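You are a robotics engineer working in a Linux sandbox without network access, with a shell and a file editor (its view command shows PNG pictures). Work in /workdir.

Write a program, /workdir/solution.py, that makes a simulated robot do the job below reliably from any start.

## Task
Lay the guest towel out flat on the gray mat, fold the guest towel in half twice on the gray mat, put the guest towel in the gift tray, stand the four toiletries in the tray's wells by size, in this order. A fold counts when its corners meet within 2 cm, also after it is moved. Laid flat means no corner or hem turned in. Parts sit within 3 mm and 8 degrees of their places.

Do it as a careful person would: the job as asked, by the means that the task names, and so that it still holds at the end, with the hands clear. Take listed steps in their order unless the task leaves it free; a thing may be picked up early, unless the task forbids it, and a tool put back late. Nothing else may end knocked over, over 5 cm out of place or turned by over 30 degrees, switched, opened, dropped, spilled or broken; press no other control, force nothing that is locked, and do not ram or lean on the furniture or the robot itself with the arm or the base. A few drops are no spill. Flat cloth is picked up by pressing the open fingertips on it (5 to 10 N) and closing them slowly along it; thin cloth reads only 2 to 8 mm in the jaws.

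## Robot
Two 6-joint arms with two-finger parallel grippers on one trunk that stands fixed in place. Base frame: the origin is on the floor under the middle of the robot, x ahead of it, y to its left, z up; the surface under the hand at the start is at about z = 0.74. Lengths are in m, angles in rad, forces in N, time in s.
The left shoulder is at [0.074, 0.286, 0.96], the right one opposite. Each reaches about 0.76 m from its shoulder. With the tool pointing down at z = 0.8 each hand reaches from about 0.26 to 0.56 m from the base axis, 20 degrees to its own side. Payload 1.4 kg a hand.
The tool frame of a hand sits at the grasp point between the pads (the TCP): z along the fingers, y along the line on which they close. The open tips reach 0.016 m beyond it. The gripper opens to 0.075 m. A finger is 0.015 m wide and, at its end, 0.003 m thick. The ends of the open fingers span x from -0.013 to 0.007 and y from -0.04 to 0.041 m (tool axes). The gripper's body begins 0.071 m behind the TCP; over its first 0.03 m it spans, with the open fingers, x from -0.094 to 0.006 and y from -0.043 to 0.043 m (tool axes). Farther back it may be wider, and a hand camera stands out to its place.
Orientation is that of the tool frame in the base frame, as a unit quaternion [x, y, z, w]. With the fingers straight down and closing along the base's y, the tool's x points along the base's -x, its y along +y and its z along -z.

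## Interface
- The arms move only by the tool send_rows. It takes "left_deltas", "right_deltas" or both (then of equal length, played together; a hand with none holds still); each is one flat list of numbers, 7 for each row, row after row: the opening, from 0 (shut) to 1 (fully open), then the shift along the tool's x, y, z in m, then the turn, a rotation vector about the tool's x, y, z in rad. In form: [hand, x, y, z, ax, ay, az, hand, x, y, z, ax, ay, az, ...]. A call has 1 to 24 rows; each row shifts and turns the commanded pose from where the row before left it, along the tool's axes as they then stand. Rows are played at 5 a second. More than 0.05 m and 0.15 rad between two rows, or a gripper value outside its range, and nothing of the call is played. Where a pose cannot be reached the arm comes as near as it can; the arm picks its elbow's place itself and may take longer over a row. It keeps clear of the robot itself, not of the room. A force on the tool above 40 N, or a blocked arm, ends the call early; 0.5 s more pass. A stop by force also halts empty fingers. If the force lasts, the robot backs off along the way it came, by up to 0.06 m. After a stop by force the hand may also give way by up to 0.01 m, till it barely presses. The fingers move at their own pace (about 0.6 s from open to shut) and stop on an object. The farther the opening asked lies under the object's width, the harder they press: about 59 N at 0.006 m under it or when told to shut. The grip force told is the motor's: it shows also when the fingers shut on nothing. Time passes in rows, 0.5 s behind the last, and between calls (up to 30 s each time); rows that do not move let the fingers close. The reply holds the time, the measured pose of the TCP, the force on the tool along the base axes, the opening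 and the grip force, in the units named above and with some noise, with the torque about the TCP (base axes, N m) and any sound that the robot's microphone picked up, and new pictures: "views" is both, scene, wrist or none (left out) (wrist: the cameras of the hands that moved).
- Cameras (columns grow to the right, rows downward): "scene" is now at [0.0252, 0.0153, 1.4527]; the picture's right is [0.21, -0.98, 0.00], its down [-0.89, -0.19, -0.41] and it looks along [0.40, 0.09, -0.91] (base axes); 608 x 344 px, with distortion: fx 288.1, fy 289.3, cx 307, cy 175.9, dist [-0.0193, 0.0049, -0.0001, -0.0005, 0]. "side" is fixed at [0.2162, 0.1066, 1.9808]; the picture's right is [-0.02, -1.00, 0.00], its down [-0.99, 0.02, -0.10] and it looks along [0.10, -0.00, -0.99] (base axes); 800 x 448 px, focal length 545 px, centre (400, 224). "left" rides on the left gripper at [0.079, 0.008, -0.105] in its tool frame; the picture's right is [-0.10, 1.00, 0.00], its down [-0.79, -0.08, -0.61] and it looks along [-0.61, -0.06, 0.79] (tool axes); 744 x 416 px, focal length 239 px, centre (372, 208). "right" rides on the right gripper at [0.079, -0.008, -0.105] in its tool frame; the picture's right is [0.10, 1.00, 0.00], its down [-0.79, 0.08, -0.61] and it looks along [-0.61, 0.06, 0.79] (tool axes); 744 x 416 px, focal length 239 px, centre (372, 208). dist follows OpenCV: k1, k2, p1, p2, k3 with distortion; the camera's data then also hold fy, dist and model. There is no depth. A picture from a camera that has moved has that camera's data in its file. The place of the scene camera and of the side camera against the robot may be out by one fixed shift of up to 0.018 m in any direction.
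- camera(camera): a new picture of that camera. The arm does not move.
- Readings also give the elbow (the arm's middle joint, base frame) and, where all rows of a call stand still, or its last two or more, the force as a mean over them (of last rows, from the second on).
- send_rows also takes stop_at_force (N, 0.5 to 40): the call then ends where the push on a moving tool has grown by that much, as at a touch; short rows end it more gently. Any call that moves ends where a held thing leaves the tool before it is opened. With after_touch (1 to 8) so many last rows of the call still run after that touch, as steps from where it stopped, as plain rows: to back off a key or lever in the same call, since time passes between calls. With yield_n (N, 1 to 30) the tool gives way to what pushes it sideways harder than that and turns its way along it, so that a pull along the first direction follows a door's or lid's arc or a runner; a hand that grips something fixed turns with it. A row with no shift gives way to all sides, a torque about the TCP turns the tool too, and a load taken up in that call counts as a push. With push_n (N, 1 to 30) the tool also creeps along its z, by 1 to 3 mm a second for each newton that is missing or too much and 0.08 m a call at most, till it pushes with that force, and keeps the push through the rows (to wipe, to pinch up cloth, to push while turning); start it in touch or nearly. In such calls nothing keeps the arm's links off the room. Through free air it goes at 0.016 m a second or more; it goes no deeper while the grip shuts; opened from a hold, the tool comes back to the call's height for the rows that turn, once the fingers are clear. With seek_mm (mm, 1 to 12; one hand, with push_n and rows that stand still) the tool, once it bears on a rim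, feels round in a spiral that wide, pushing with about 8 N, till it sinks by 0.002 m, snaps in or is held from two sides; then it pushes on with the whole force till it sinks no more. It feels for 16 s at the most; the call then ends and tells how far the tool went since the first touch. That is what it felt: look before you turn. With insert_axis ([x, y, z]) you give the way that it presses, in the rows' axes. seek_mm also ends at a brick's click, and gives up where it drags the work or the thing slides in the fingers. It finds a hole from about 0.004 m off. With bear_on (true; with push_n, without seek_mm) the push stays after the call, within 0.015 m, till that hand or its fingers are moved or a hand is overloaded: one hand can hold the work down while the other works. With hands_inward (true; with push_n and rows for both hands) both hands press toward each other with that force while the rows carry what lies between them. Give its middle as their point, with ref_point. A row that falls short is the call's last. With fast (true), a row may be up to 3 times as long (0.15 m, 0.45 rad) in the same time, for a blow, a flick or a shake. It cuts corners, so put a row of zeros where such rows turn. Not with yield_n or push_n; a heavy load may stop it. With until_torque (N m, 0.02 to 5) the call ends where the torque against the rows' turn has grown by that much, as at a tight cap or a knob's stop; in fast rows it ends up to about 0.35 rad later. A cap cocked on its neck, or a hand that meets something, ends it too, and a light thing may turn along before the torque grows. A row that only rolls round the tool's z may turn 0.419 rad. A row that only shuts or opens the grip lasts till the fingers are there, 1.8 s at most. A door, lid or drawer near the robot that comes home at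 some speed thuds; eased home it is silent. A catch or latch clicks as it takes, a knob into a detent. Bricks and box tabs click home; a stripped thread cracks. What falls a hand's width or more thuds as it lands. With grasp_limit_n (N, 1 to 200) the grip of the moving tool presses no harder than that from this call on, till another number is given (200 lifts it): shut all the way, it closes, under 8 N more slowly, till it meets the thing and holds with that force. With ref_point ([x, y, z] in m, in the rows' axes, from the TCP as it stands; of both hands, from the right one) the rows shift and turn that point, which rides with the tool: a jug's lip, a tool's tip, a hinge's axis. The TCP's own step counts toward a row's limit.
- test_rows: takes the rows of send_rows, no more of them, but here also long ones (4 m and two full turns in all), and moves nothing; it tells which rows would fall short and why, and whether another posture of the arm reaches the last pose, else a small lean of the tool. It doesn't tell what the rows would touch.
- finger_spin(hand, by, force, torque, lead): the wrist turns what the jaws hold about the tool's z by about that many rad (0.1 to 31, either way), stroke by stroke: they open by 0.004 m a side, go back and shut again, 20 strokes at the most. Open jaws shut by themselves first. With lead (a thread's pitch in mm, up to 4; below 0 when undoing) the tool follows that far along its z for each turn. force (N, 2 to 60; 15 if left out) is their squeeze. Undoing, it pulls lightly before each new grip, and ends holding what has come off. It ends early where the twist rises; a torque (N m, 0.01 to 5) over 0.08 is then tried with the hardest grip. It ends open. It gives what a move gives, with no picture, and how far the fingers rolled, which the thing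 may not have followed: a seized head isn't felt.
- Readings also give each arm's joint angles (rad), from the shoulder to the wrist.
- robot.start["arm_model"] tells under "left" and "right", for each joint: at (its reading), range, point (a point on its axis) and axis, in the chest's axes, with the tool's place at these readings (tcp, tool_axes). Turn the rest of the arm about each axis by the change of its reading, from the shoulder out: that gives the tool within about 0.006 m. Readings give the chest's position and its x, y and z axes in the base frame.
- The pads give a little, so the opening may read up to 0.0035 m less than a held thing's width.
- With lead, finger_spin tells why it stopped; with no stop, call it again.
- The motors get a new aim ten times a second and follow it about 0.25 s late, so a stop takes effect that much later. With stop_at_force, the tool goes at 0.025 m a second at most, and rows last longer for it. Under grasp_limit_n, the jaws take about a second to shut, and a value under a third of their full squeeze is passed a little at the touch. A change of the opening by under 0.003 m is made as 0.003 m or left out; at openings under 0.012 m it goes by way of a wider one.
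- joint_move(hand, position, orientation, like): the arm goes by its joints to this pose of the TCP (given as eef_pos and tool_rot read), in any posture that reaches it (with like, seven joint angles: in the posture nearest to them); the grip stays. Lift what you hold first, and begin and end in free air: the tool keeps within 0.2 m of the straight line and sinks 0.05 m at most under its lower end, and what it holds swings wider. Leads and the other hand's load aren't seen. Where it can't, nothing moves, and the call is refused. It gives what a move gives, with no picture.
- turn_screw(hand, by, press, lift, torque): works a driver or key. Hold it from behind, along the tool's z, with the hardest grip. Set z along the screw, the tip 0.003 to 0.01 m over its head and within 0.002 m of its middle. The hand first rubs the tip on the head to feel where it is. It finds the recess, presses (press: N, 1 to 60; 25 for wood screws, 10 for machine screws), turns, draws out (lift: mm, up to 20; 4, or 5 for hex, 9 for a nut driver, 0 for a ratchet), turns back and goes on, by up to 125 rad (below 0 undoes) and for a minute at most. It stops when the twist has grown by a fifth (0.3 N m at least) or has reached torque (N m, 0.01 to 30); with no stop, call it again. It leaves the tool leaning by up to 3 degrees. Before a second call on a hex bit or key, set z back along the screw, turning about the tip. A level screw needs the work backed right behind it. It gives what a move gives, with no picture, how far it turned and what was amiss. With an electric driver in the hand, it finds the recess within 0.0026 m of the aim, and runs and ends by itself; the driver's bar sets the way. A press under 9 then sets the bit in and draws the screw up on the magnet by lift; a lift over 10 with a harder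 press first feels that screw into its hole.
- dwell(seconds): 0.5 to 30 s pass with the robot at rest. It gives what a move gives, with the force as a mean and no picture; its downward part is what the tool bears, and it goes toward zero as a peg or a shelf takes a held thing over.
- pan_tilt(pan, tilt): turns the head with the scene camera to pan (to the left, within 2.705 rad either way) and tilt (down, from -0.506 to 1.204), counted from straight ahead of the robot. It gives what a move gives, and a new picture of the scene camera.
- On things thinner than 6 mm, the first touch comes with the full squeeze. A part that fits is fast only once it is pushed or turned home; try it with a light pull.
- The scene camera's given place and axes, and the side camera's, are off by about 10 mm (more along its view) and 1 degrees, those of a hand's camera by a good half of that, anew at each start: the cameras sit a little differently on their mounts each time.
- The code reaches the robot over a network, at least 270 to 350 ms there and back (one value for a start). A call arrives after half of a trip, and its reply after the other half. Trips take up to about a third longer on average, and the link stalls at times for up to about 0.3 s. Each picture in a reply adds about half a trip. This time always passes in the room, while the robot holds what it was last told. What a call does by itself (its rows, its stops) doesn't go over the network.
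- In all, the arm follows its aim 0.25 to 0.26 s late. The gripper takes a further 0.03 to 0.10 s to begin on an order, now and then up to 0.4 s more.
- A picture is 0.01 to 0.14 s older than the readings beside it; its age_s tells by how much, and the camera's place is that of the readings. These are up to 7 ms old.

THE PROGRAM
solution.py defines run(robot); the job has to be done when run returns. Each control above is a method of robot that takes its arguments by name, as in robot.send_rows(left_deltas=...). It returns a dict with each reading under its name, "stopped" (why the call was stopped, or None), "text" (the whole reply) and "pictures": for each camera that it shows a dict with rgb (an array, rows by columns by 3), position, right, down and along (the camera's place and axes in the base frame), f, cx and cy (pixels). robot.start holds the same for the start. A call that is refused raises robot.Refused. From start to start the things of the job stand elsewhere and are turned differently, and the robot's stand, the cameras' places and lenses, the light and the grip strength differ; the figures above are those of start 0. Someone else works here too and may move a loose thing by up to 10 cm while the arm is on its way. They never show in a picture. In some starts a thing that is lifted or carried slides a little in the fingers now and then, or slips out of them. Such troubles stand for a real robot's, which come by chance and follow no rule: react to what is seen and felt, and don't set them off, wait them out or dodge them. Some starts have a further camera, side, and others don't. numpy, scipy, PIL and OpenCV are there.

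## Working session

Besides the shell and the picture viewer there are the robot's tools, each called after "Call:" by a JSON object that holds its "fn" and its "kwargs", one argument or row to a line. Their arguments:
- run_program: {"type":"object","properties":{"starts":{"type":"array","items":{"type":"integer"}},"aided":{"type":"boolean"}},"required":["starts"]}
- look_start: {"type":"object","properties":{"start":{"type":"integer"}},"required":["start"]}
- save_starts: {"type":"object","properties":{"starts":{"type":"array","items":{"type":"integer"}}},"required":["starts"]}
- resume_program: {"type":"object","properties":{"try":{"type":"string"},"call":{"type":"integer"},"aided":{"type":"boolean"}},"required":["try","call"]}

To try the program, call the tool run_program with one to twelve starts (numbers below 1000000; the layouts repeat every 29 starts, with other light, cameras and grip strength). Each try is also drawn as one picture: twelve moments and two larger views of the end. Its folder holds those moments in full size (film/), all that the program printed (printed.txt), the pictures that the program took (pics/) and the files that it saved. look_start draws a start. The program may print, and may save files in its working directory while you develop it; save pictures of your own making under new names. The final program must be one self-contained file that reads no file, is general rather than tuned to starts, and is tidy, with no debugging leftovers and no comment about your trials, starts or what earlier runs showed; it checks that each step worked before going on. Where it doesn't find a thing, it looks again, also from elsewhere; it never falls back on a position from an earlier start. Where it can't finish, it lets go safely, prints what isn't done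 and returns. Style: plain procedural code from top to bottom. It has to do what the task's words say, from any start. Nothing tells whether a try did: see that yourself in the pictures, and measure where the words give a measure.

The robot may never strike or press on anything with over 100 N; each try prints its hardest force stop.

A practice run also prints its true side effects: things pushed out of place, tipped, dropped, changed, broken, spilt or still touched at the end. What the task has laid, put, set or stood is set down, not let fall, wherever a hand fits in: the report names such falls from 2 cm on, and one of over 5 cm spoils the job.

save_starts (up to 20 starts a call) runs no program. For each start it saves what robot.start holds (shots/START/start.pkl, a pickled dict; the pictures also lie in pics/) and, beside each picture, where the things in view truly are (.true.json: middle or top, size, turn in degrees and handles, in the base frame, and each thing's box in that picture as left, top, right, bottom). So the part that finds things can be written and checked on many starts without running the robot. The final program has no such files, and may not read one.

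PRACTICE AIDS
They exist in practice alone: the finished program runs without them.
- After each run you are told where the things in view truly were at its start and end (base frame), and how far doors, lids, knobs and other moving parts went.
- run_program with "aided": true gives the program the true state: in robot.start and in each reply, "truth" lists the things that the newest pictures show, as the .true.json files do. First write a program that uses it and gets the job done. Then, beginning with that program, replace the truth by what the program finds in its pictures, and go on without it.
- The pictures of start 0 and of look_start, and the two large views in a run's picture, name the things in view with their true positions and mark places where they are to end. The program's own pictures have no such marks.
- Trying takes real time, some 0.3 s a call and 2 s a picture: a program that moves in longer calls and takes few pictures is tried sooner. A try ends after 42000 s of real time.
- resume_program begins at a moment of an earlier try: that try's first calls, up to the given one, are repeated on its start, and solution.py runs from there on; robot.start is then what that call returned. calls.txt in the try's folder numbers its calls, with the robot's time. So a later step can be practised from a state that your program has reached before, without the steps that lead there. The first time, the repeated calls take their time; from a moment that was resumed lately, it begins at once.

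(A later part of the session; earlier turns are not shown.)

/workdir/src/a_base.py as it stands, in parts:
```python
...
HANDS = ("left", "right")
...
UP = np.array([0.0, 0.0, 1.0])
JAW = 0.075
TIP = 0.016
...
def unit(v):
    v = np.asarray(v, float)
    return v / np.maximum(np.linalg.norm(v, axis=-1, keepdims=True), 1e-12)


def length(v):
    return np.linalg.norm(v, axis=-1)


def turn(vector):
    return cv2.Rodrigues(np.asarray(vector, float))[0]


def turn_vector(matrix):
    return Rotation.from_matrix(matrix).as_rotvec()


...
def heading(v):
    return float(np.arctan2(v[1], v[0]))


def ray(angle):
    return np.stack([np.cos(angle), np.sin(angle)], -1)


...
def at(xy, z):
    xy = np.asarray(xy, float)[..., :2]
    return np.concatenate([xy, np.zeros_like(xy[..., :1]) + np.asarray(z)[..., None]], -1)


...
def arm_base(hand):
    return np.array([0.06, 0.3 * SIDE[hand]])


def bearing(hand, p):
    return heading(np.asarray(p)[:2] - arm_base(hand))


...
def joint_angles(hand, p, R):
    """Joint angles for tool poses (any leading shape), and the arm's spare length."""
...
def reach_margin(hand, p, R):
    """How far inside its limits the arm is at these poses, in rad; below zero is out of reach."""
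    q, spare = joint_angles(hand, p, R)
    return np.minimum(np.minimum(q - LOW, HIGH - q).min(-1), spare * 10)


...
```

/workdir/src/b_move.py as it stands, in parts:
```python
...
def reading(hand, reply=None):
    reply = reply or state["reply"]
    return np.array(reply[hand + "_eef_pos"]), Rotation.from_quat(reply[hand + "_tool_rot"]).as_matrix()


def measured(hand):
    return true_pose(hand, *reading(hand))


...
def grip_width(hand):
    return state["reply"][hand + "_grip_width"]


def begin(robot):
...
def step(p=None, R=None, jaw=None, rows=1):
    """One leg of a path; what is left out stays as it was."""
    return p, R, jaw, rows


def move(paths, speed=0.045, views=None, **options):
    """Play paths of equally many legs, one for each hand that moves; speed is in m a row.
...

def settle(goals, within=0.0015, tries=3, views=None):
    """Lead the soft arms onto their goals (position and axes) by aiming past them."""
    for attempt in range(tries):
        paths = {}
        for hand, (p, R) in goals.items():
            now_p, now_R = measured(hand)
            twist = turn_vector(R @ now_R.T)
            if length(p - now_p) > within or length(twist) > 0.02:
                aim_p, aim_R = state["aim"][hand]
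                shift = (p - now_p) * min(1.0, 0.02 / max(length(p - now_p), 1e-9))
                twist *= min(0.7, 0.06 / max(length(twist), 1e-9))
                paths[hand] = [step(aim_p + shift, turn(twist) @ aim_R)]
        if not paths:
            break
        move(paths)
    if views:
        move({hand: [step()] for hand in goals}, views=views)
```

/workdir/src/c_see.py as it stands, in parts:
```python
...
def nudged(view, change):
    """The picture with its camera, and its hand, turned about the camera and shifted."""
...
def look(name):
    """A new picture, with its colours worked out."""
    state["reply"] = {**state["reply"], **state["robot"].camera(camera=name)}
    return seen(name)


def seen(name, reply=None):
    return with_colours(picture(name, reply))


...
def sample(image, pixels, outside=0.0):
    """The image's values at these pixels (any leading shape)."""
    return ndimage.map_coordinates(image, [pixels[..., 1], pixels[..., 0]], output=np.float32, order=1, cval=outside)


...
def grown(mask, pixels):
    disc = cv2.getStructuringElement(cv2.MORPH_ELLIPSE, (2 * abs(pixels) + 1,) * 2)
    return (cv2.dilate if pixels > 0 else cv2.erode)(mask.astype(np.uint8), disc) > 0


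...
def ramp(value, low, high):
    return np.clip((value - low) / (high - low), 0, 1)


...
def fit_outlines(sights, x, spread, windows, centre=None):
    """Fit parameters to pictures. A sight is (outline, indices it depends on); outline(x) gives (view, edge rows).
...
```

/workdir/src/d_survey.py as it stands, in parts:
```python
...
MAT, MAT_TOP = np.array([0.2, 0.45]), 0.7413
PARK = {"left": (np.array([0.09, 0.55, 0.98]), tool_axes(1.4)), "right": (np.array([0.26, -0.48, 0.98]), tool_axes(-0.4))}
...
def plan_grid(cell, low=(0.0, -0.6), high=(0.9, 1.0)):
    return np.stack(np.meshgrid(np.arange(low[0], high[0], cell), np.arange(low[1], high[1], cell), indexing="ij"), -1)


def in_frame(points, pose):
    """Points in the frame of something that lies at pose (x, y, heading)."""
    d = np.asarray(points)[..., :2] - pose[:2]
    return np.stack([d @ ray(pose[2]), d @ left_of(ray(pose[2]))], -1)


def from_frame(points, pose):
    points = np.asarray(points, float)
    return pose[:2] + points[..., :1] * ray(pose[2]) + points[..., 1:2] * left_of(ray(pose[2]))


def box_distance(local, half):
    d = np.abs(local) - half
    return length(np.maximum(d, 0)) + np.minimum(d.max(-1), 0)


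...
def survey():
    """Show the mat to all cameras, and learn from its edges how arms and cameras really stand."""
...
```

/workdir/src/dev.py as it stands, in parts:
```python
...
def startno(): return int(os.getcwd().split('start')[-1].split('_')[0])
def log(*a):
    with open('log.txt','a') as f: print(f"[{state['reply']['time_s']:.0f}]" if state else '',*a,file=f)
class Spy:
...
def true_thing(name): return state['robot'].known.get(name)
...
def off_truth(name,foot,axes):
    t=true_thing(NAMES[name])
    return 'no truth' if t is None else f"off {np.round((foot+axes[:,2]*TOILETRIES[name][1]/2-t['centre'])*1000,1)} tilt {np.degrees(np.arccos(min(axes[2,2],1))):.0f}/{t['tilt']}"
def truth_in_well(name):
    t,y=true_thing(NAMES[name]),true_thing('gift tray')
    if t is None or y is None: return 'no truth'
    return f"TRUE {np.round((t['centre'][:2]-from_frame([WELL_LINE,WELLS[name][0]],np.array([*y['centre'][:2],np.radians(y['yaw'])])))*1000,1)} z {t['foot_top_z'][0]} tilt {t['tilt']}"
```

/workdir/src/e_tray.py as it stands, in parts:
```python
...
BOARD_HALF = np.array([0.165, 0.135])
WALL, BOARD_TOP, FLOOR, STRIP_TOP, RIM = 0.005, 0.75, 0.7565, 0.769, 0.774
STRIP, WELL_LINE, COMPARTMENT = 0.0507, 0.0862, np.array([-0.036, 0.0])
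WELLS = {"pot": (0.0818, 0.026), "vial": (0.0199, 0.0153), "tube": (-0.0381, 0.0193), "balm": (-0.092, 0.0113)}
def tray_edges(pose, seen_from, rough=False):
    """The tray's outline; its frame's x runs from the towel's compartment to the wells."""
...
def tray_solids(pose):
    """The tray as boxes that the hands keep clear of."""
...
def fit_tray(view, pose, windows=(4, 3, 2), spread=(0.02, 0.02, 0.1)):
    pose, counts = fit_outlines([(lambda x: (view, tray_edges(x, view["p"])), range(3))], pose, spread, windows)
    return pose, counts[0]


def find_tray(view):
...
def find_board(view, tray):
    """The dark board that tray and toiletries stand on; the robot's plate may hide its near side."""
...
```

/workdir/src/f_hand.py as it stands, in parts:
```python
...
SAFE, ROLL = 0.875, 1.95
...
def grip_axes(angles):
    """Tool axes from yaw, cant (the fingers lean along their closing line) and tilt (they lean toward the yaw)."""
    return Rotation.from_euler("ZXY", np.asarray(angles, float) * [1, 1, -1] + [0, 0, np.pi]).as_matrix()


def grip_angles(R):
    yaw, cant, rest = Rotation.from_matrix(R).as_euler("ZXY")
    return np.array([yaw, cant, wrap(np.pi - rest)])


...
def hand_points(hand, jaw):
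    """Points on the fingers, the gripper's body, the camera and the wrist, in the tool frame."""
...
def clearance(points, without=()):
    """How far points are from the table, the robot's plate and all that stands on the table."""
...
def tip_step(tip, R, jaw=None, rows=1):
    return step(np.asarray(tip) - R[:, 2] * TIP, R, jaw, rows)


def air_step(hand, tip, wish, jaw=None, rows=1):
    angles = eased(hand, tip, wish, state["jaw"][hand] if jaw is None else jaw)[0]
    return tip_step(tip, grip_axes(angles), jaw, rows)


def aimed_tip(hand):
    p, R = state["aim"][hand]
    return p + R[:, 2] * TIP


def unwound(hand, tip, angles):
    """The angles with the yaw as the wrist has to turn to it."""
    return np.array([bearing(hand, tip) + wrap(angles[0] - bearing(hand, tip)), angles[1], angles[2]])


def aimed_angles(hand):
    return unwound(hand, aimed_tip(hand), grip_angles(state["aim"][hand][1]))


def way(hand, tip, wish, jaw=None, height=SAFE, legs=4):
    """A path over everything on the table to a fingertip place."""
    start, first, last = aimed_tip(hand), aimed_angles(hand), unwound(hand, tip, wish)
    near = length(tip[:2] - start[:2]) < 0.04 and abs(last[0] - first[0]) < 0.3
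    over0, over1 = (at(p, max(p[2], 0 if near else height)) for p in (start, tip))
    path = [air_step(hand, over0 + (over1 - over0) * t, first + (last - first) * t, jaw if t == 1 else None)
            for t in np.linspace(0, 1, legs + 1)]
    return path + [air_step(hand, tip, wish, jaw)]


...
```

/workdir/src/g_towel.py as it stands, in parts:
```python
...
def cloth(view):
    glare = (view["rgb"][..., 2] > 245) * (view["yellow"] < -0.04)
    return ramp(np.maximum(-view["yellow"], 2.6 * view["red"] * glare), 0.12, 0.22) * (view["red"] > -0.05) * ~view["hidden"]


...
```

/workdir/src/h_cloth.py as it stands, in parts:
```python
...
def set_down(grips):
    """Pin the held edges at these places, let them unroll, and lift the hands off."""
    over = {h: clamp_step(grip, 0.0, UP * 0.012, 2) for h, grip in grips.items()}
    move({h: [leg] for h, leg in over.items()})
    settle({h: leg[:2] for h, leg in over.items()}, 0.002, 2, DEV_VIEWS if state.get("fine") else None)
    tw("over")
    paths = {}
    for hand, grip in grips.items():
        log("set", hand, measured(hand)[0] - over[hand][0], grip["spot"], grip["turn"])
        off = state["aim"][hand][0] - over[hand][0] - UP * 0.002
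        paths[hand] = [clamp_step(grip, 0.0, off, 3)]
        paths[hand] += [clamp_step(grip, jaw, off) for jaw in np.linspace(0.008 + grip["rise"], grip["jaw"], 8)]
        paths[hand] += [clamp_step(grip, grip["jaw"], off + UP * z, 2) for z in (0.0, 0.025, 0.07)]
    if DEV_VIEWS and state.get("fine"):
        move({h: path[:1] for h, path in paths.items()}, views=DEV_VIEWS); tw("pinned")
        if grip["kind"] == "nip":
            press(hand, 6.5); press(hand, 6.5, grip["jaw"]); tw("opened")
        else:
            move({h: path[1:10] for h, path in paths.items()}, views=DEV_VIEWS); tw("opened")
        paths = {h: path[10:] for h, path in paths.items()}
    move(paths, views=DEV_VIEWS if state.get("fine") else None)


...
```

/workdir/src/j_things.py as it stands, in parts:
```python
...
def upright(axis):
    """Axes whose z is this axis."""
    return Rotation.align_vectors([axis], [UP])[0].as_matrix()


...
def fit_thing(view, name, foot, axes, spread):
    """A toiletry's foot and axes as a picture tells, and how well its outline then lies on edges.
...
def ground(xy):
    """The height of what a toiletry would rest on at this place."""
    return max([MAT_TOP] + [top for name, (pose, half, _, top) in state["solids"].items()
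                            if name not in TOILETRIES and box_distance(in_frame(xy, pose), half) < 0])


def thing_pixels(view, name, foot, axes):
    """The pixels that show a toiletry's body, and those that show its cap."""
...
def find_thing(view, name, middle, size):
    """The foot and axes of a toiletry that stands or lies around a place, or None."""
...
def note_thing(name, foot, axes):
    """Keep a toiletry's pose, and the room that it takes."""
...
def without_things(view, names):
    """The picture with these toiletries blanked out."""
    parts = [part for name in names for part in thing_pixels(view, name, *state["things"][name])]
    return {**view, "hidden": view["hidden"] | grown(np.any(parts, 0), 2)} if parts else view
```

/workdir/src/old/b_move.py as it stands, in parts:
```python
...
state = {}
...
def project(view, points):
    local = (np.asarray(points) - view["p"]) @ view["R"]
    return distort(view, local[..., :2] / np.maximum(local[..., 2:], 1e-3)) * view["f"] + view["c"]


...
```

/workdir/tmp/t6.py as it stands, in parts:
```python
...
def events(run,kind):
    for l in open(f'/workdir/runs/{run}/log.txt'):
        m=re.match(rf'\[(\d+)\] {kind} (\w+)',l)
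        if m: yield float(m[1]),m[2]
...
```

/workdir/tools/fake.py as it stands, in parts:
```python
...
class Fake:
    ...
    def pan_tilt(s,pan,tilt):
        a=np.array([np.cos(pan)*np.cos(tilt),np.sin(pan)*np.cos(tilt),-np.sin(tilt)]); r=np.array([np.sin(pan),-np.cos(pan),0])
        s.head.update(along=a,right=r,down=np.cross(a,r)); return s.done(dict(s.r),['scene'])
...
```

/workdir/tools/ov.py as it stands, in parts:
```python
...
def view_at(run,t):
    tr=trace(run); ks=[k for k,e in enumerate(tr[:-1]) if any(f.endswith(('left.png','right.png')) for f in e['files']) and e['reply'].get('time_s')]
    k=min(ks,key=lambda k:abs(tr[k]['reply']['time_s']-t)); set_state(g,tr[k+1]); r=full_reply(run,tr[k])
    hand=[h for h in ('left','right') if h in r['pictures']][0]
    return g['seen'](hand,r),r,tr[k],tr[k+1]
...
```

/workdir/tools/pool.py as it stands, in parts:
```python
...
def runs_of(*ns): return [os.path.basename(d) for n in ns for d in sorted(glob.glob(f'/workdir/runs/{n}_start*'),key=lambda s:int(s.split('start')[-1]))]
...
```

View /workdir/tmp/o.png

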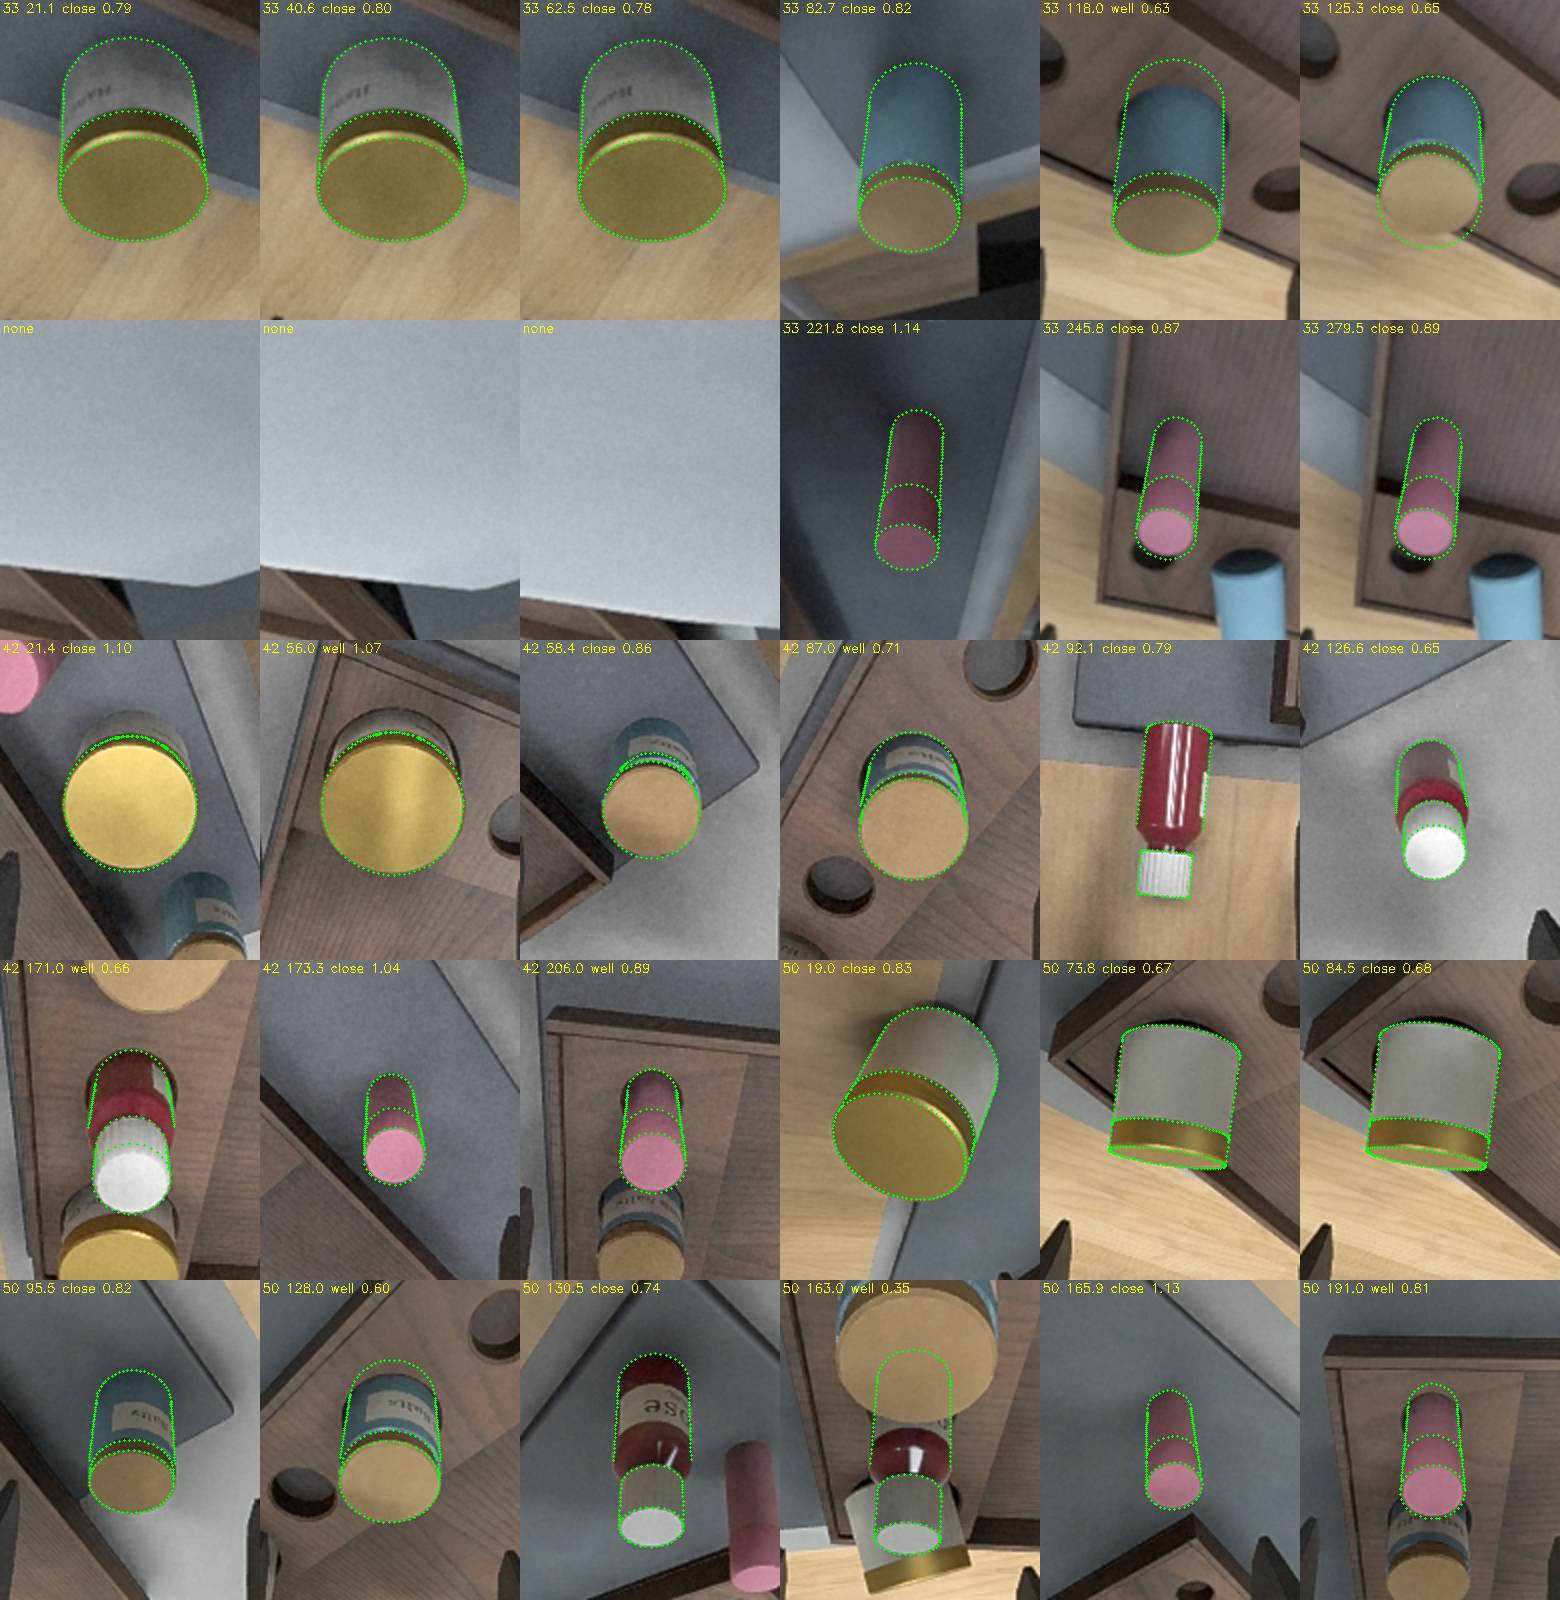

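```bash
cd /workdir && grep -A6 'pick vial' runs/020_start33/log.txt | head -8 | cut -c1-250; f=$(grep -A1 'pick vial' runs/020_start33/log.txt | grep -o "[0-9]*_left.png" | head -1); cp runs/020_start33/pics/$f tmp/o.png
```

```text
[158] pick vial left 0.5 4.71238898038469 0.03
  #72 t=163.0 real=517 send_rows {'left_deltas': 15, 'fast': True, 'views': 'wrist'} l [0.131, 0.3721, 0.9577] F[0.8, -1.2, 1.6] w0.075 g0.2  ["NOTE left hand out of reach, approached as far as the arm can: row 4 (row 4: the arm would meet the robot'
  #73 t=164.2 real=522 send_rows {'left_deltas': 11, 'fast': True, 'views': 'wrist'} l [0.1311, 0.3706, 0.9571] F[0.8, 1.5, 2.4] w0.075 g0.1  ["NOTE left hand out of reach, approached as far as the arm can: row 1 (row 1: the arm would meet the robot'
  #74 t=165.4 real=526 send_rows {'left_deltas': 10, 'fast': True, 'views': 'wrist'} l [0.131, 0.3705, 0.957] F[0.2, 1.4, 2.2] w0.075 g0.0  ["NOTE left hand out of reach, approached as far as the arm can: row 1 (row 1: the arm would meet the robot's 
  #75 t=166.6 real=529 send_rows {'left_deltas': 9, 'fast': True, 'views': 'wrist'} l [0.131, 0.3705, 0.957] F[0.7, 1.1, 2.5] w0.075 g0.1  ["NOTE left hand out of reach, approached as far as the arm can: row 1 (row 1: the arm would meet the robot's b
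  #76 t=167.9 real=533 send_rows {'left_deltas': 8, 'fast': True, 'views': 'wrist'} l [0.131, 0.3705, 0.9569] F[1.8, 0.4, 2.1] w0.075 g0.0  ["NOTE left hand out of reach, approached as far as the arm can: row 1 (row 1: the arm would meet the robot's 
  #77 t=169.1 real=536 send_rows {'left_deltas': 7, 'fast': True, 'views': 'wrist'} l [0.1309, 0.3704, 0.9569] F[0.5, 1.3, 1.8] w0.075 g0.0  ["NOTE left hand out of reach, approached as far as the arm can: row 1 (row 1: the arm would meet the robot's
--
```

View /workdir/tmp/o.png

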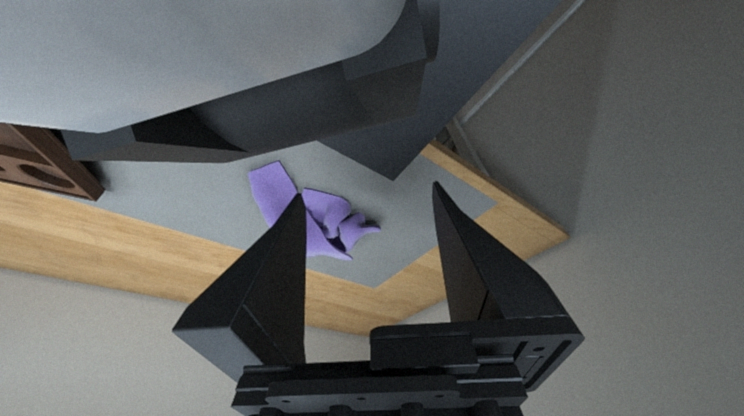

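```bash
cd /workdir && cat > tmp/t9.py <<'EOF'
import sys; sys.path.insert(0,'/workdir/tmp')
from t6 import *
for run in runs_of('020'):
    for kind in ('held','close'):
      for t,name in events(run,kind):
        if name!='balm': continue
        view,r,e,nxt=view_at(run,t); foot,axes=nxt['st']['things'][name]
        foot,axes,ag=fit_thing(view,name,foot,axes,np.array([0.005,0.005,0.005,0.03,0.03]))
        body,cap=[grown(m,-2) for m in thing_pixels(view,name,foot,axes)]
        print(run,t,kind,round(ag,2),[np.round([np.median(view[k][m]) for m in (body,cap)],2) for k in ('red','yellow','light')])
EOF
python tmp/t9.py; python - <<'EOF'
import json
for n in (13,20,25):
    T=json.load(open(f'/workdir/shots/{n}/pics/000_scene.true.json')); T=T if isinstance(T,list) else T['things']
    print(n,[(t['name'],t.get('centre'),t.get('yaw'),t.get('tilt')) for t in T if t.get('tilt',0)>10])
EOF
```

```text
020_start33 231.0 held 0.74 [array([0.49, 0.62], dtype=float32), array([-0.06, -0.1 ], dtype=float32), array([3.74, 3.2 ], dtype=float32)]
020_start33 235.0 held 0.85 [array([0.5 , 0.59], dtype=float32), array([-0.04, -0.1 ], dtype=float32), array([4.23, 3.55], dtype=float32)]
020_start33 254.0 held 0.74 [array([0.44, 0.58], dtype=float32), array([-0.09, -0.11], dtype=float32), array([3.94, 3.14], dtype=float32)]
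020_start33 268.0 held 0.58 [array([0.43, 0.52], dtype=float32), array([-0.11, -0.1 ], dtype=float32), array([4.46, 3.27], dtype=float32)]
020_start33 289.0 held 0.69 [array([0.43, 0.54], dtype=float32), array([-0.09, -0.1 ], dtype=float32), array([4.1 , 3.24], dtype=float32)]
020_start33 305.0 held 0.37 [array([0.41, 0.35], dtype=float32), array([-0.12, -0.06], dtype=float32), array([4.79, 3.64], dtype=float32)]
020_start33 222.0 close 1.14 [array([0.46, 0.51], dtype=float32), array([-0.1 , -0.14], dtype=float32), array([3.86, 4.26], dtype=float32)]
020_start33 246.0 close 0.9 [array([0.42, 0.49], dtype=float32), array([-0.11, -0.16], dtype=float32), array([4.34, 4.86], dtype=float32)]
020_start33 280.0 close 0.9 [array([0.42, 0.49], dtype=float32), array([-0.11, -0.16], dtype=float32), array([4.34, 4.87], dtype=float32)]
020_start42 183.0 held 0.77 [array([0.42, 0.48], dtype=float32), array([-0.1 , -0.16], dtype=float32), array([4.14, 4.43], dtype=float32)]
020_start42 186.0 held 0.84 [array([0.42, 0.49], dtype=float32), array([-0.11, -0.16], dtype=float32), array([4.6 , 4.72], dtype=float32)]
020_start42 193.0 held 0.83 [array([0.42, 0.49], dtype=float32), array([-0.1 , -0.16], dtype=float32), array([4.45, 4.6 ], dtype=float32)]
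020_start42 173.0 close 1.04 [array([0.42, 0.47], dtype=float32), array([-0.09, -0.16], dtype=float32), array([4.16, 5.07], dtype=float32)]
020_start50 176.0 held 0.84 [array([0.44, 0.51], dtype=float32), array([-0.08, -0.14], dtype=float32), array([4.17, 4.21], dtype=float32)]
020_start50 179.0 held 0.83 [array([0.42, 0.5 ], dtype=float32), array([-0.1 , -0.15], dtype=float32), array([4.43, 4.4 ], dtype=float32)]
020_start50 182.0 held 0.85 [array([0.42, 0.49], dtype=float32), array([-0.1 , -0.15], dtype=float32), array([4.52, 4.51], dtype=float32)]
020_start50 166.0 close 1.13 [array([0.44, 0.5 ], dtype=float32), array([-0.08, -0.15], dtype=float32), array([4.14, 4.76], dtype=float32)]
13 [('rose oil vial', [0.241, -0.23, 0.754], -1.0, 91)]
20 [('rose oil vial', [0.332, -0.244, 0.754], -1.0, 90)]
25 [('rose oil vial', [0.335, -0.23, 0.755], 2.0, 90), ('balm stick', [0.289, -0.234, 0.751], -1.0, 90)]
```

```bash
cd /workdir && python - <<'EOF'
s=open('src/b_move.py').read()
a=s.index('def settle')
s=s[:a]+'''def correct(goals, views=None):
    """Aim the soft arms past their goals (position and axes) by what they miss, and come to rest there from above."""
    paths = {}
    for hand, (p, R) in goals.items():
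        (now_p, now_R), (aim_p, aim_R) = measured(hand), state["aim"][hand]
        shift, twist = p - now_p, turn_vector(R @ now_R.T)
        aim_p = aim_p + shift * min(1.0, 0.03 / max(length(shift), 1e-9))
        aim_R = turn(twist * min(0.8, 0.15 / max(length(twist), 1e-9))) @ aim_R
        paths[hand] = [step(aim_p + UP * 0.006, aim_R), step(aim_p, rows=2), step(rows=3)]
    return move(paths, views=views)


def settle(goals, within=0.002, tries=2):
    for _ in range(tries):
        off = {h: (p, R) for h, (p, R) in goals.items()
               if length(p - measured(h)[0]) > within or length(turn_vector(R @ measured(h)[1].T)) > 0.025}
        if not off or not correct(off):
            break
'''
open('src/b_move.py','w').write(s)

s=open('src/f_hand.py').read()
a=s.index('def way(')
s=s[:a]+'''def sweep(hand, start, end, count):
    """Evenly spaced places from one to another that keep round the arm's own base."""
    run = np.linspace(0, 1, count + 1)
    turned, out = (a + (b - a) * run for a, b in zip(*[(bearing(hand, p), length(p[:2] - arm_base(hand))) for p in (start, end)]))
    return at(arm_base(hand) + ray(turned) * out[:, None], start[2] + (end[2] - start[2]) * run)


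def way(hand, tip, wish, jaw=None):
    """A path over everything on the table to a fingertip place."""
    start, first, last = aimed_tip(hand), aimed_angles(hand), unwound(hand, tip, wish)
    near = length(tip[:2] - start[:2]) < 0.04 and abs(last[0] - first[0]) < 0.3
    places = sweep(hand, *(at(p, max(p[2], 0 if near else SAFE)) for p in (start, tip)), 4)
    path = [air_step(hand, place, first + (last - first) * k / 4, jaw if k == 4 else None) for k, place in enumerate(places)]
    return path + [air_step(hand, tip, wish, jaw)]


def travel(goals, jaw=None, views=None):
    """Take hands to their goals (fingertip place and wished angles) by way of a safe height."""
    rest = [step(rows=3 if views else 1)]
    there = move({h: way(h, np.asarray(tip, float), wish, jaw) + rest for h, (tip, wish) in goals.items()}, 0.09, views)
    for hand in goals:
        (p, R), (sent_p, sent_R) = reading(hand), state["sent"][hand]
        if length(p - sent_p) > 0.014 or length(turn_vector(R @ sent_R.T)) > 0.05:
            state["sent"][hand], state["aim"][hand] = (p, R), measured(hand)
    return there


def park(hands):
    away = [h for h in hands if length(state["aim"][h][0] - PARK[h][0]) > 0.03]
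    return not away or travel({h: (PARK[h][0] - UP * TIP, grip_angles(PARK[h][1])) for h in away}, JAW)
'''
open('src/f_hand.py','w').write(s)

s=open('src/h_cloth.py').read()
s=s.replace('''    settle({h: leg[:2] for h, leg in over.items()}, 0.002, 2, DEV_VIEWS if state.get("fine") else None)''','''    settle({h: leg[:2] for h, leg in over.items()})
    if state.get("fine"): move({h: [step()] for h in over}, views=DEV_VIEWS)''')
open('src/h_cloth.py','w').write(s)
EOF
cat > src/k_wells.py <<'EOF'


# ---------------------------------------------------------------- standing the toiletries in their wells

SPINS = np.arange(24) * np.pi / 12
GRIP_FORCE = 25.0


def note_tray(pose):
    state["tray"] = pose
    state["solids"].update(tray_solids(pose))
    if "towel" in state["solids"]:
        state["solids"]["towel"] = np.append(from_frame(COMPARTMENT, pose), pose[2]), np.array([0.06, 0.09]), 0.0, 0.785


def well(name, tray=None):
    return at(from_frame([WELL_LINE, WELLS[name][0]], state["tray"] if tray is None else tray), FLOOR)


def without_load(view):
    """The picture with the towel and the toiletries blanked out."""
    return without_things({**view, "hidden": view["hidden"] | grown(cloth(view) > 0.5, 2)}, state["things"])


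def other_views():
    """Pictures of the table from the head and then from the hands, each taken only when it is asked for."""
    park(HANDS)
    yield look("scene")
    for pan in (-0.3, 0.8, 0.3):
        state["reply"] = state["robot"].pan_tilt(pan=pan, tilt=1.1)
        state["pan"] = pan
        yield seen("scene")
    for hand, x, y in (("right", 0.36, -0.28), ("right", 0.33, -0.05), ("left", 0.33, 0.1), ("left", 0.36, 0.45)):
        travel({hand: ([x, y, 0.97], (bearing(hand, [x, y]), 0.0, 0.3))}, JAW, "wrist")
        view = seen(hand)
        park([hand])
        yield view


def take_stock():
    """Note anew where the tray and the toiletries are; returns whether all were found."""
    known, tray = {}, None
    for view in other_views():
        state["things"] = known
        for name in ("pot", "tube", "balm", "vial"):
            pose = known.get(name) or find_thing(without_things(view, known), name, state["mat"][:2], 0.7)
            if pose is not None:
                note_thing(name, *pose)
        if tray is None:
            tray = tray_near(without_load(view))
        if tray is not None and len(known) == len(TOILETRIES):
            break
    if state.get("pan", 0.3) != 0.3:
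        state["robot"].pan_tilt(pan=state.pop("pan") * 0 + 0.3, tilt=1.1)
    if tray is not None and (length(tray - state["tray"]) > 0.03 or length(tray[:2] - state["tray"][:2]) > 0.008):
        note_tray(tray)
    log("stock", tray, [(name, off_truth(name, *pose)) for name, pose in known.items()])
    return tray is not None and len(known) == len(TOILETRIES)


def tray_near(view):
    """The tray's pose in a picture: near where it was last seen, else anywhere; None if it doesn't show."""
    pose, counts = fit_tray(view, state["tray"], (6, 4, 3, 2))
    return pose if counts[1] > max(0.5 * counts[0], 40) else find_tray(view)


def grasp_pose(name, foot, axes, spin, lean):
    """The fingertips' middle and the hand's axes for a grasp across a toiletry's upper part."""
    R = axes @ grip_axes(np.stack(np.broadcast_arrays(spin, 0.0, lean), -1))
    return foot + axes[:, 2] * (TOILETRIES[name][4] - TOILETRIES[name][5] + 0.006) + R[..., 2] * 0.006, R


def best_spin(hand, name, foot, axes, lean, spare):
    """The turn about a toiletry's axis that leaves arm, hand and camera the most room, and a cost that is above 10 if none does."""
    tips, R = grasp_pose(name, foot, axes, SPINS, lean)
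    places = tips - R[..., 2] * TIP
    points = hand_points(hand, min(2 * TOILETRIES[name][0] + spare, JAW))
    margin = np.minimum(*(reach_margin(hand, places + UP * z, R) for z in (-0.005, 0.06)))
    room = clearance(places[:, None] + points @ R.transpose(0, 2, 1), [name]).min(1)
    low = foot + UP * 0.013 + unit(at(R[..., 0], 0.0)) * TOILETRIES[name][0]
    sight = low + np.linspace(0.1, 0.6, 8)[:, None, None] * (places + R @ [0.079, 0.0, -0.105] - low)
    cost = ramp(-margin, -0.4, 0) + 1.5 * ramp(-room, -0.012, 0) + 0.8 * ramp(-clearance(sight, [name]).min(0), -0.01, 0)
    cost += 0.1 * np.abs(joint_angles(hand, places, R)[0][:, 5]) + 10 * (margin < 0.08) + 10 * (room < 0.002)
    return SPINS[cost.argmin()], cost.min() + ramp(length(foot[:2] - arm_base(hand)), 0.4, 0.7)


def plan_move(name, goal, leans):
    """The cost, hand and lean that serve best both where a toiletry is and where it is to stand."""
    return min((best_spin(hand, name, *state["things"][name], lean, 0.02)[1] + abs(lean - 0.1)
                + best_spin(hand, name, goal, np.eye(3), lean, 0.012)[1], hand, lean) for hand in HANDS for lean in leans)


def free_spots(name):
    """Bare, level places near a toiletry, where it can be stood."""
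    spots = plan_grid(0.02, (0.24, -0.25), (0.45, 0.45)).reshape(-1, 2)
    level = box_distance(in_frame(spots, state["mat"]), MAT) < -0.03
    for other, (pose, half, rounding, _) in state["solids"].items():
        beside = box_distance(in_frame(spots, pose), half) - rounding
        level &= np.abs(beside) > 0.03 if other == "board" else (beside > 0.045) | (other == name)
    nearest = np.argsort(length(spots[level] - state["things"][name][0][:2]))
    return [at(spot, ground(spot)) for spot in spots[level][nearest[:40:4]]]


def close_look(hand, name):
    """Find a toiletry anew in the hand's newest picture; returns whether it is there."""
    view = seen(hand)
    pose = find_thing(without_things(view, {"vial", "balm"} & set(state["things"]) - {name}), name, state["things"][name][0][:2], 0.13)
    if pose is None:
        return False
    lying = pose[1][2, 2] < 0.5
    foot, axes, agrees = fit_thing(view, name, *pose, np.array([0.005] * 3 + [0.12 if lying else 0.01] * 2))
    if agrees < 0.55:
        leaning = fit_thing(view, name, *pose, np.array([0.007] * 3 + [0.22] * 2))
        foot, axes, agrees = leaning if leaning[2] > agrees + 0.2 else (foot, axes, agrees)
    if lying and name == "balm":
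        ends = foot + np.array([np.linspace(0.004, 0.016, 9), np.linspace(0.049, 0.061, 9)])[..., None] * axes[:, 2]
        pinkness = np.median(sample(view["red"] - view["yellow"], project(view, ends)), 1)
        if pinkness[0] > pinkness[1]:
            foot, axes = foot + axes[:, 2] * TOILETRIES[name][4], axes * [-1, 1, -1]
        log("pink", pinkness, axes[:, 2])
    log("close", name, round(state["score"], 2), round(agrees, 2), off_truth(name, foot, axes))
    note_thing(name, foot, axes)
    return agrees > 0.4


def approach(hand, name, lean):
    """Bring the open hand over a toiletry by sight; returns the pose for the grasp, or None."""
    reach_down = TOILETRIES[name][5]
    for height in (0.045, 0.012, 0.012, 0.012):
        before = state["things"][name]
        spin, cost = best_spin(hand, name, *before, lean, 0.02)
        tip, R = grasp_pose(name, *before, spin, lean)
        log("pick", name, hand, lean, spin, round(cost, 2))
        if cost > 10 or not travel({hand: (tip + UP * (reach_down + height), grip_angles(R))}, JAW, "wrist") or not close_look(hand, name):
            return None
        foot, axes = state["things"][name]
        if height < 0.02 and length(foot - before[0]) < 0.012:
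            return tip_step(*grasp_pose(name, foot, axes, heading(-(axes.T @ R)[:, 0]), lean))[:2]
    return None


def pick(hand, name, p, R):
    """Grasp a toiletry at a pose; returns its foot and axes in the tool frame, or None."""
    width, over = 2 * TOILETRIES[name][0], measured(hand)[0][2] - p[2]
    correct({hand: (p + UP * over, R)})
    if not move({hand: [step(jaw=min(width + 0.02, JAW)), step(state["aim"][hand][0] - UP * over, rows=5), step(rows=2)]}):
        return None
    settle({hand: (p, R)}, 0.003, 1)
    move({hand: [step(jaw=0.0), step(rows=2)]}, grasp_limit_n=GRIP_FORCE, views="wrist")
    log("gripped", grip_width(hand), state["reply"][hand + "_finger_force"], measured(hand)[0] - p)
    (p, R), (foot, axes) = measured(hand), state["things"][name]
    pitch = np.arctan2(*(R.T @ axes)[::2, 2])
    return (R.T @ (foot - p) * [1, 0, 1], turn([0, pitch, 0])) if abs(grip_width(hand) - width) < 0.007 else None


def in_hand(hand, name, held):
    """The held toiletry's foot and axes in the tool frame, as the hand's newest picture shows them, or None."""
    view = seen(hand)
    p, R = view["tool"]
    firm, slid = (fit_thing(view, name, p + R @ held[0], R @ held[1], np.array(spread))
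                  for spread in ([0.003, 0.001, 0.003, 0.01, 0.02], [0.008, 0.001, 0.008, 0.02, 0.2]))
    foot, axes, agrees = slid if slid[2] > firm[2] + 0.12 else firm
    log("held", name, R.T @ (foot - p), R.T @ axes[:, 2], round(firm[2], 2), round(slid[2], 2), off_truth(name, foot, axes))
    state["things"][name] = foot, axes
    return (R.T @ (foot - p), R.T @ axes) if agrees > 0.35 and grip_width(hand) > TOILETRIES[name][0] else None


def standing_pose(hand, held, foot):
    """The tool's pose, near its present one, that stands what it holds upright with its foot at a place."""
    R = measured(hand)[1]
    R = upright(R @ held[1][:, 2]).T @ R
    return foot - R @ held[0], R


def bring(hand, name, held, lean, goal):
    """Lift a held toiletry and carry it, as low as what stands around allows, until it hangs over a place."""
    tip, R = grasp_pose(name, goal + UP * 0.026, np.eye(3), best_spin(hand, name, goal, np.eye(3), lean, 0.012)[0], lean)
    ring = held[0] + at(ray(SPINS[::2]) * TOILETRIES[name][0], 0.0) @ held[1].T
    points = np.vstack([ring, hand_points(hand, 2 * TOILETRIES[name][0])])
    start, first, last = aimed_tip(hand) + UP * 0.022, aimed_angles(hand), unwound(hand, tip, grip_angles(R))
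    count = 4 + int(max(length(tip - start) / 0.025, length(last - first) / 0.15))
    places, angles = sweep(hand, start, tip, count), np.linspace(first, last, count + 1)
    lifts = np.arange(12) * 0.008
    needed = []
    for place, wish in zip(places, angles):
        p, R = air_step(hand, place, wish)[:2]
        around = p + points @ R.T + np.array([[0, 0, 0], [1, 1, 0], [1, -1, 0], [-1, 1, 0], [-1, -1, 0]])[:, None] * 0.004
        free = clearance(around + lifts[:, None, None, None] * UP, [name]).min((1, 2)) > 0.006
        needed.append(lifts[free.argmax() if free.any() else -1])
    places[:, 2] += ndimage.maximum_filter1d(needed, 5)
    log("bring", places[:, 2].max(), count)
    path = [tip_step(start, state["aim"][hand][1], rows=2)] + [air_step(hand, place, wish) for place, wish in zip(places, angles)]
    return move({hand: path + [air_step(hand, tip, last, rows=2), step(rows=3)]}, 0.04, "wrist")


def well_in_view(hand, name):
    """Where the hand's newest picture shows the bottom of a toiletry's well, or None."""
    view = without_load(seen(hand))

    def sight(x):
        return nudged(view, np.array([x[4], x[5], 0, 0, 0, -x[3]])), tray_edges(x[:3], view["p"])
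    for guess in (lambda: state["tray"], lambda: find_tray(view)):
        pose = guess()
        if pose is not None:
            x, counts = fit_outlines([(sight, range(6))], np.append(pose, [0, 0, 0]), [0.01, 0.01, 0.04, 0.003, 0.008, 0.008], (16, 11, 8, 5, 3, 2))
            log("tray", x - np.append(state["tray"], [0, 0, 0]), counts)
            if counts[0, 1] > max(0.6 * counts[0, 0], 30):
                note_tray(x[:3])
                fitted = sight(x)[0]
                return view["p"] + view["R"] @ fitted["R"].T @ (well(name) - fitted["p"])
    return None


def push_down(hand, force):
    move({hand: [step(rows=12)]}, push_n=force, insert_axis=(-state["aim"][hand][1][2]).tolist(), views=DEV_VIEWS)


def into_well(hand, name, held):
    """Line the held toiletry up over its well by sight, and press it home; returns whether it went down."""
    misses = 0
    for _ in range(12):
        held = in_hand(hand, name, held)
        bottom = held and well_in_view(hand, name)
        if bottom is None:
            return False
        p, R = measured(hand)
        off = p + R @ held[0] - bottom - UP * (STRIP_TOP - FLOOR + 0.005)
        log("well", off, (R @ held[1])[:, 2], truth_in_well(name))
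        if length(off[:2]) > 0.03:
            return False
        if length(off[:2]) > 0.001 + 0.0005 * misses or abs(off[2]) > 0.004 or (R @ held[1])[2, 2] < np.cos(0.04):
            correct({hand: standing_pose(hand, held, p + R @ held[0] - off)}, "wrist")
            misses += 1
            continue
        push_down(hand, 7.0)
        p, R = measured(hand)
        log("sunk", p + R @ held[0] - bottom, state["reply"][hand + "_ft_force"], truth_in_well(name))
        if (p + R @ held[0] - bottom)[2] < 0.005:
            return True
        move({hand: [step(state["aim"][hand][0] + UP * 0.018, rows=2), step(state["aim"][hand][0] + UP * 0.008, rows=2), step(rows=3)]}, views="wrist")
        misses = 0
    return False


def stand_at(hand, name, held, lean, spot):
    """Stand the held toiletry on a bare place."""
    if bring(hand, name, held, lean, spot):
        held = in_hand(hand, name, held) or held
        correct({hand: standing_pose(hand, held, spot + UP * 0.012)})
    push_down(hand, 4.0)
    note_thing(name, spot, np.eye(3))


def release(hand, name):
    """Open the hand a little, and draw it up."""
    p, jaw = state["aim"][hand][0], min(2 * TOILETRIES[name][0] + 0.014, JAW)
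    move({hand: [step(jaw=jaw, rows=3), step(p + UP * 0.02, rows=2), step(p + UP * 0.06), step(jaw=JAW, rows=3)]}, grasp_limit_n=200, views="wrist")


def in_well(hand, name):
    """Whether the hand's newest picture shows a toiletry upright and down in its well."""
    bottom = well_in_view(hand, name)
    if bottom is None:
        return False
    foot, _, agrees = fit_thing(seen(hand), name, bottom + UP * 0.003, np.eye(3), np.array([0.003, 0.003, 0.006, 0.01, 0.01]))
    log("in well", name, foot - bottom, agrees, truth_in_well(name))
    if agrees < 0.45 or length(foot[:2] - bottom[:2]) > 0.006 or foot[2] - bottom[2] > 0.008:
        return False
    note_thing(name, well(name), np.eye(3))
    return True


def stand_in_well(name):
    """One go at taking a toiletry to its well, or at standing it up if it lies; returns whether it is in its well."""
    lying = state["things"][name][1][2, 2] < 0.5
    goals = free_spots(name) if lying else [well(name)]
    leans = (-0.9, -0.8, -0.7, 0.9, 1.0, 1.1) if lying else np.arange(-8, 10) * 0.1
    plans = [(plan_move(name, goal, leans), goal) for goal in goals]
    (cost, hand, lean), goal = min(plans, key=lambda plan: plan[0][0] + 2 * length(plan[1] - state["things"][name][0]))
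    log("plan", name, round(cost, 2), hand, lean, goal)
    park([other for other in HANDS if other != hand])
    grasp = approach(hand, name, lean)
    if length(state["things"][name][0][:2] - well(name)[:2]) < 0.025 and in_well(hand, name):
        return True
    if grasp is None or lying != (state["things"][name][1][2, 2] < 0.5):
        return False
    held = pick(hand, name, *grasp)
    held, sunk = held and in_hand(hand, name, held), False
    if held and not lying:
        sunk = bring(hand, name, held, lean, goal) and into_well(hand, name, held)
        goal = None if sunk else min(free_spots(name), key=lambda spot: best_spin(hand, name, spot, np.eye(3), lean, 0.012)[1])
    if held and not sunk and grip_width(hand) > TOILETRIES[name][0]:
        stand_at(hand, name, held, lean, goal)
    release(hand, name)
    return sunk and in_well(hand, name)


def stand_toiletries():
    """Stand each toiletry in its well, the widest first; returns the names of those that aren't there in the end."""
    goes, stood = dict.fromkeys(TOILETRIES, 0), set()
    while True:
        take_stock()
        stood = {name for name in stood & set(state["things"]) if length(state["things"][name][0][:2] - well(name)[:2]) < 0.025}
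        to_do = [name for name in TOILETRIES if name in state["things"] and name not in stood and goes[name] < 7]
        if not to_do:
            return [name for name in TOILETRIES if name not in stood]
        for name in to_do:
            goes[name] += 1
            if not stand_in_well(name):
                log("AGAIN", name)
                break
            log("DONE", name)
            stood.add(name)
EOF
cat > src/x8.py <<'EOF'

DEV_VIEWS,DEV_SCENE,DEV_BOTH='wrist','scene','both'
def run(robot):
    n=startno(); robot=Spy(robot); begin(robot)
    ok=survey(); view=look('scene'); note_tray(state['caltray']); board=find_board(view,state['tray'])
    state['solids']['board']=(board,BOARD_HALF,0.0,BOARD_TOP); state['solids']['towel']=None; note_tray(state['tray'])
    log('survey',ok,state['tray'],true_thing('gift tray'))
    log('END',stand_toiletries(),[truth_in_well(k) for k in TOILETRIES])
EOF
sed -i 's/TOILETRIES\[name\]\[1\]\/2/TOILETRIES[name][4]\/2/' src/dev.py; cat tmp/t5.py
```

```text
import sys,time; sys.path.insert(0,'/workdir/tools')
from pool import *
g={}; load_src('a_base','b_move','c_see','d_survey','e_tray','f_hand','g_towel','j_things','k_wells',g=g); globals().update({k:v for k,v in g.items() if not k.startswith('__')})
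for n in range(29):
    T=viz.truth(n); state.clear(); state.update(solids={'towel':None},things={},mat=np.array([*T['gray mat_top']['top'][:2],np.radians(T['gray mat_top']['yaw']+90)]))
    t=T['gift tray']; note_tray(np.array([*t['centre'][:2],np.radians(t['yaw'])])); b=T['black prep board']
    state['solids']['board']=(np.array([*b['centre'][:2],np.radians(b['yaw']+90)]),BOARD_HALF,0,BOARD_TOP)
    for k,nm in NAMES.items():
        t=T[nm]; a=np.array([0,-np.sin(np.radians(t['tilt'])),np.cos(np.radians(t['tilt']))]); note_thing(k,t['centre']-a*TOILETRIES[k][1]/2,upright(a))
    s=f'{n:2d}'; t0=time.time()
    for k in TOILETRIES:
        if state['things'][k][1][2,2]<0.5:
            (c,h,l),spot=free_spot(k); s+=f' | UP {c:.1f} {h[0]} {l:.1f} {spot.round(2)}'; note_thing(k,spot,np.eye(3))
        c,h,l=plan_move(k,well(k)); sp=best_spin(h,k,*state['things'][k],l,0.02),best_spin(h,k,well(k),np.eye(3),l,0.012)
        s+=f' | {k} {h[0]} {l:+.1f} {wrap(sp[0][0]):+.1f}:{sp[0][1]:.1f} {wrap(sp[1][0]):+.1f}:{sp[1][1]:.1f}'; note_thing(k,well(k),np.eye(3))
    print(s,'%.0fs'%(time.time()-t0))
```

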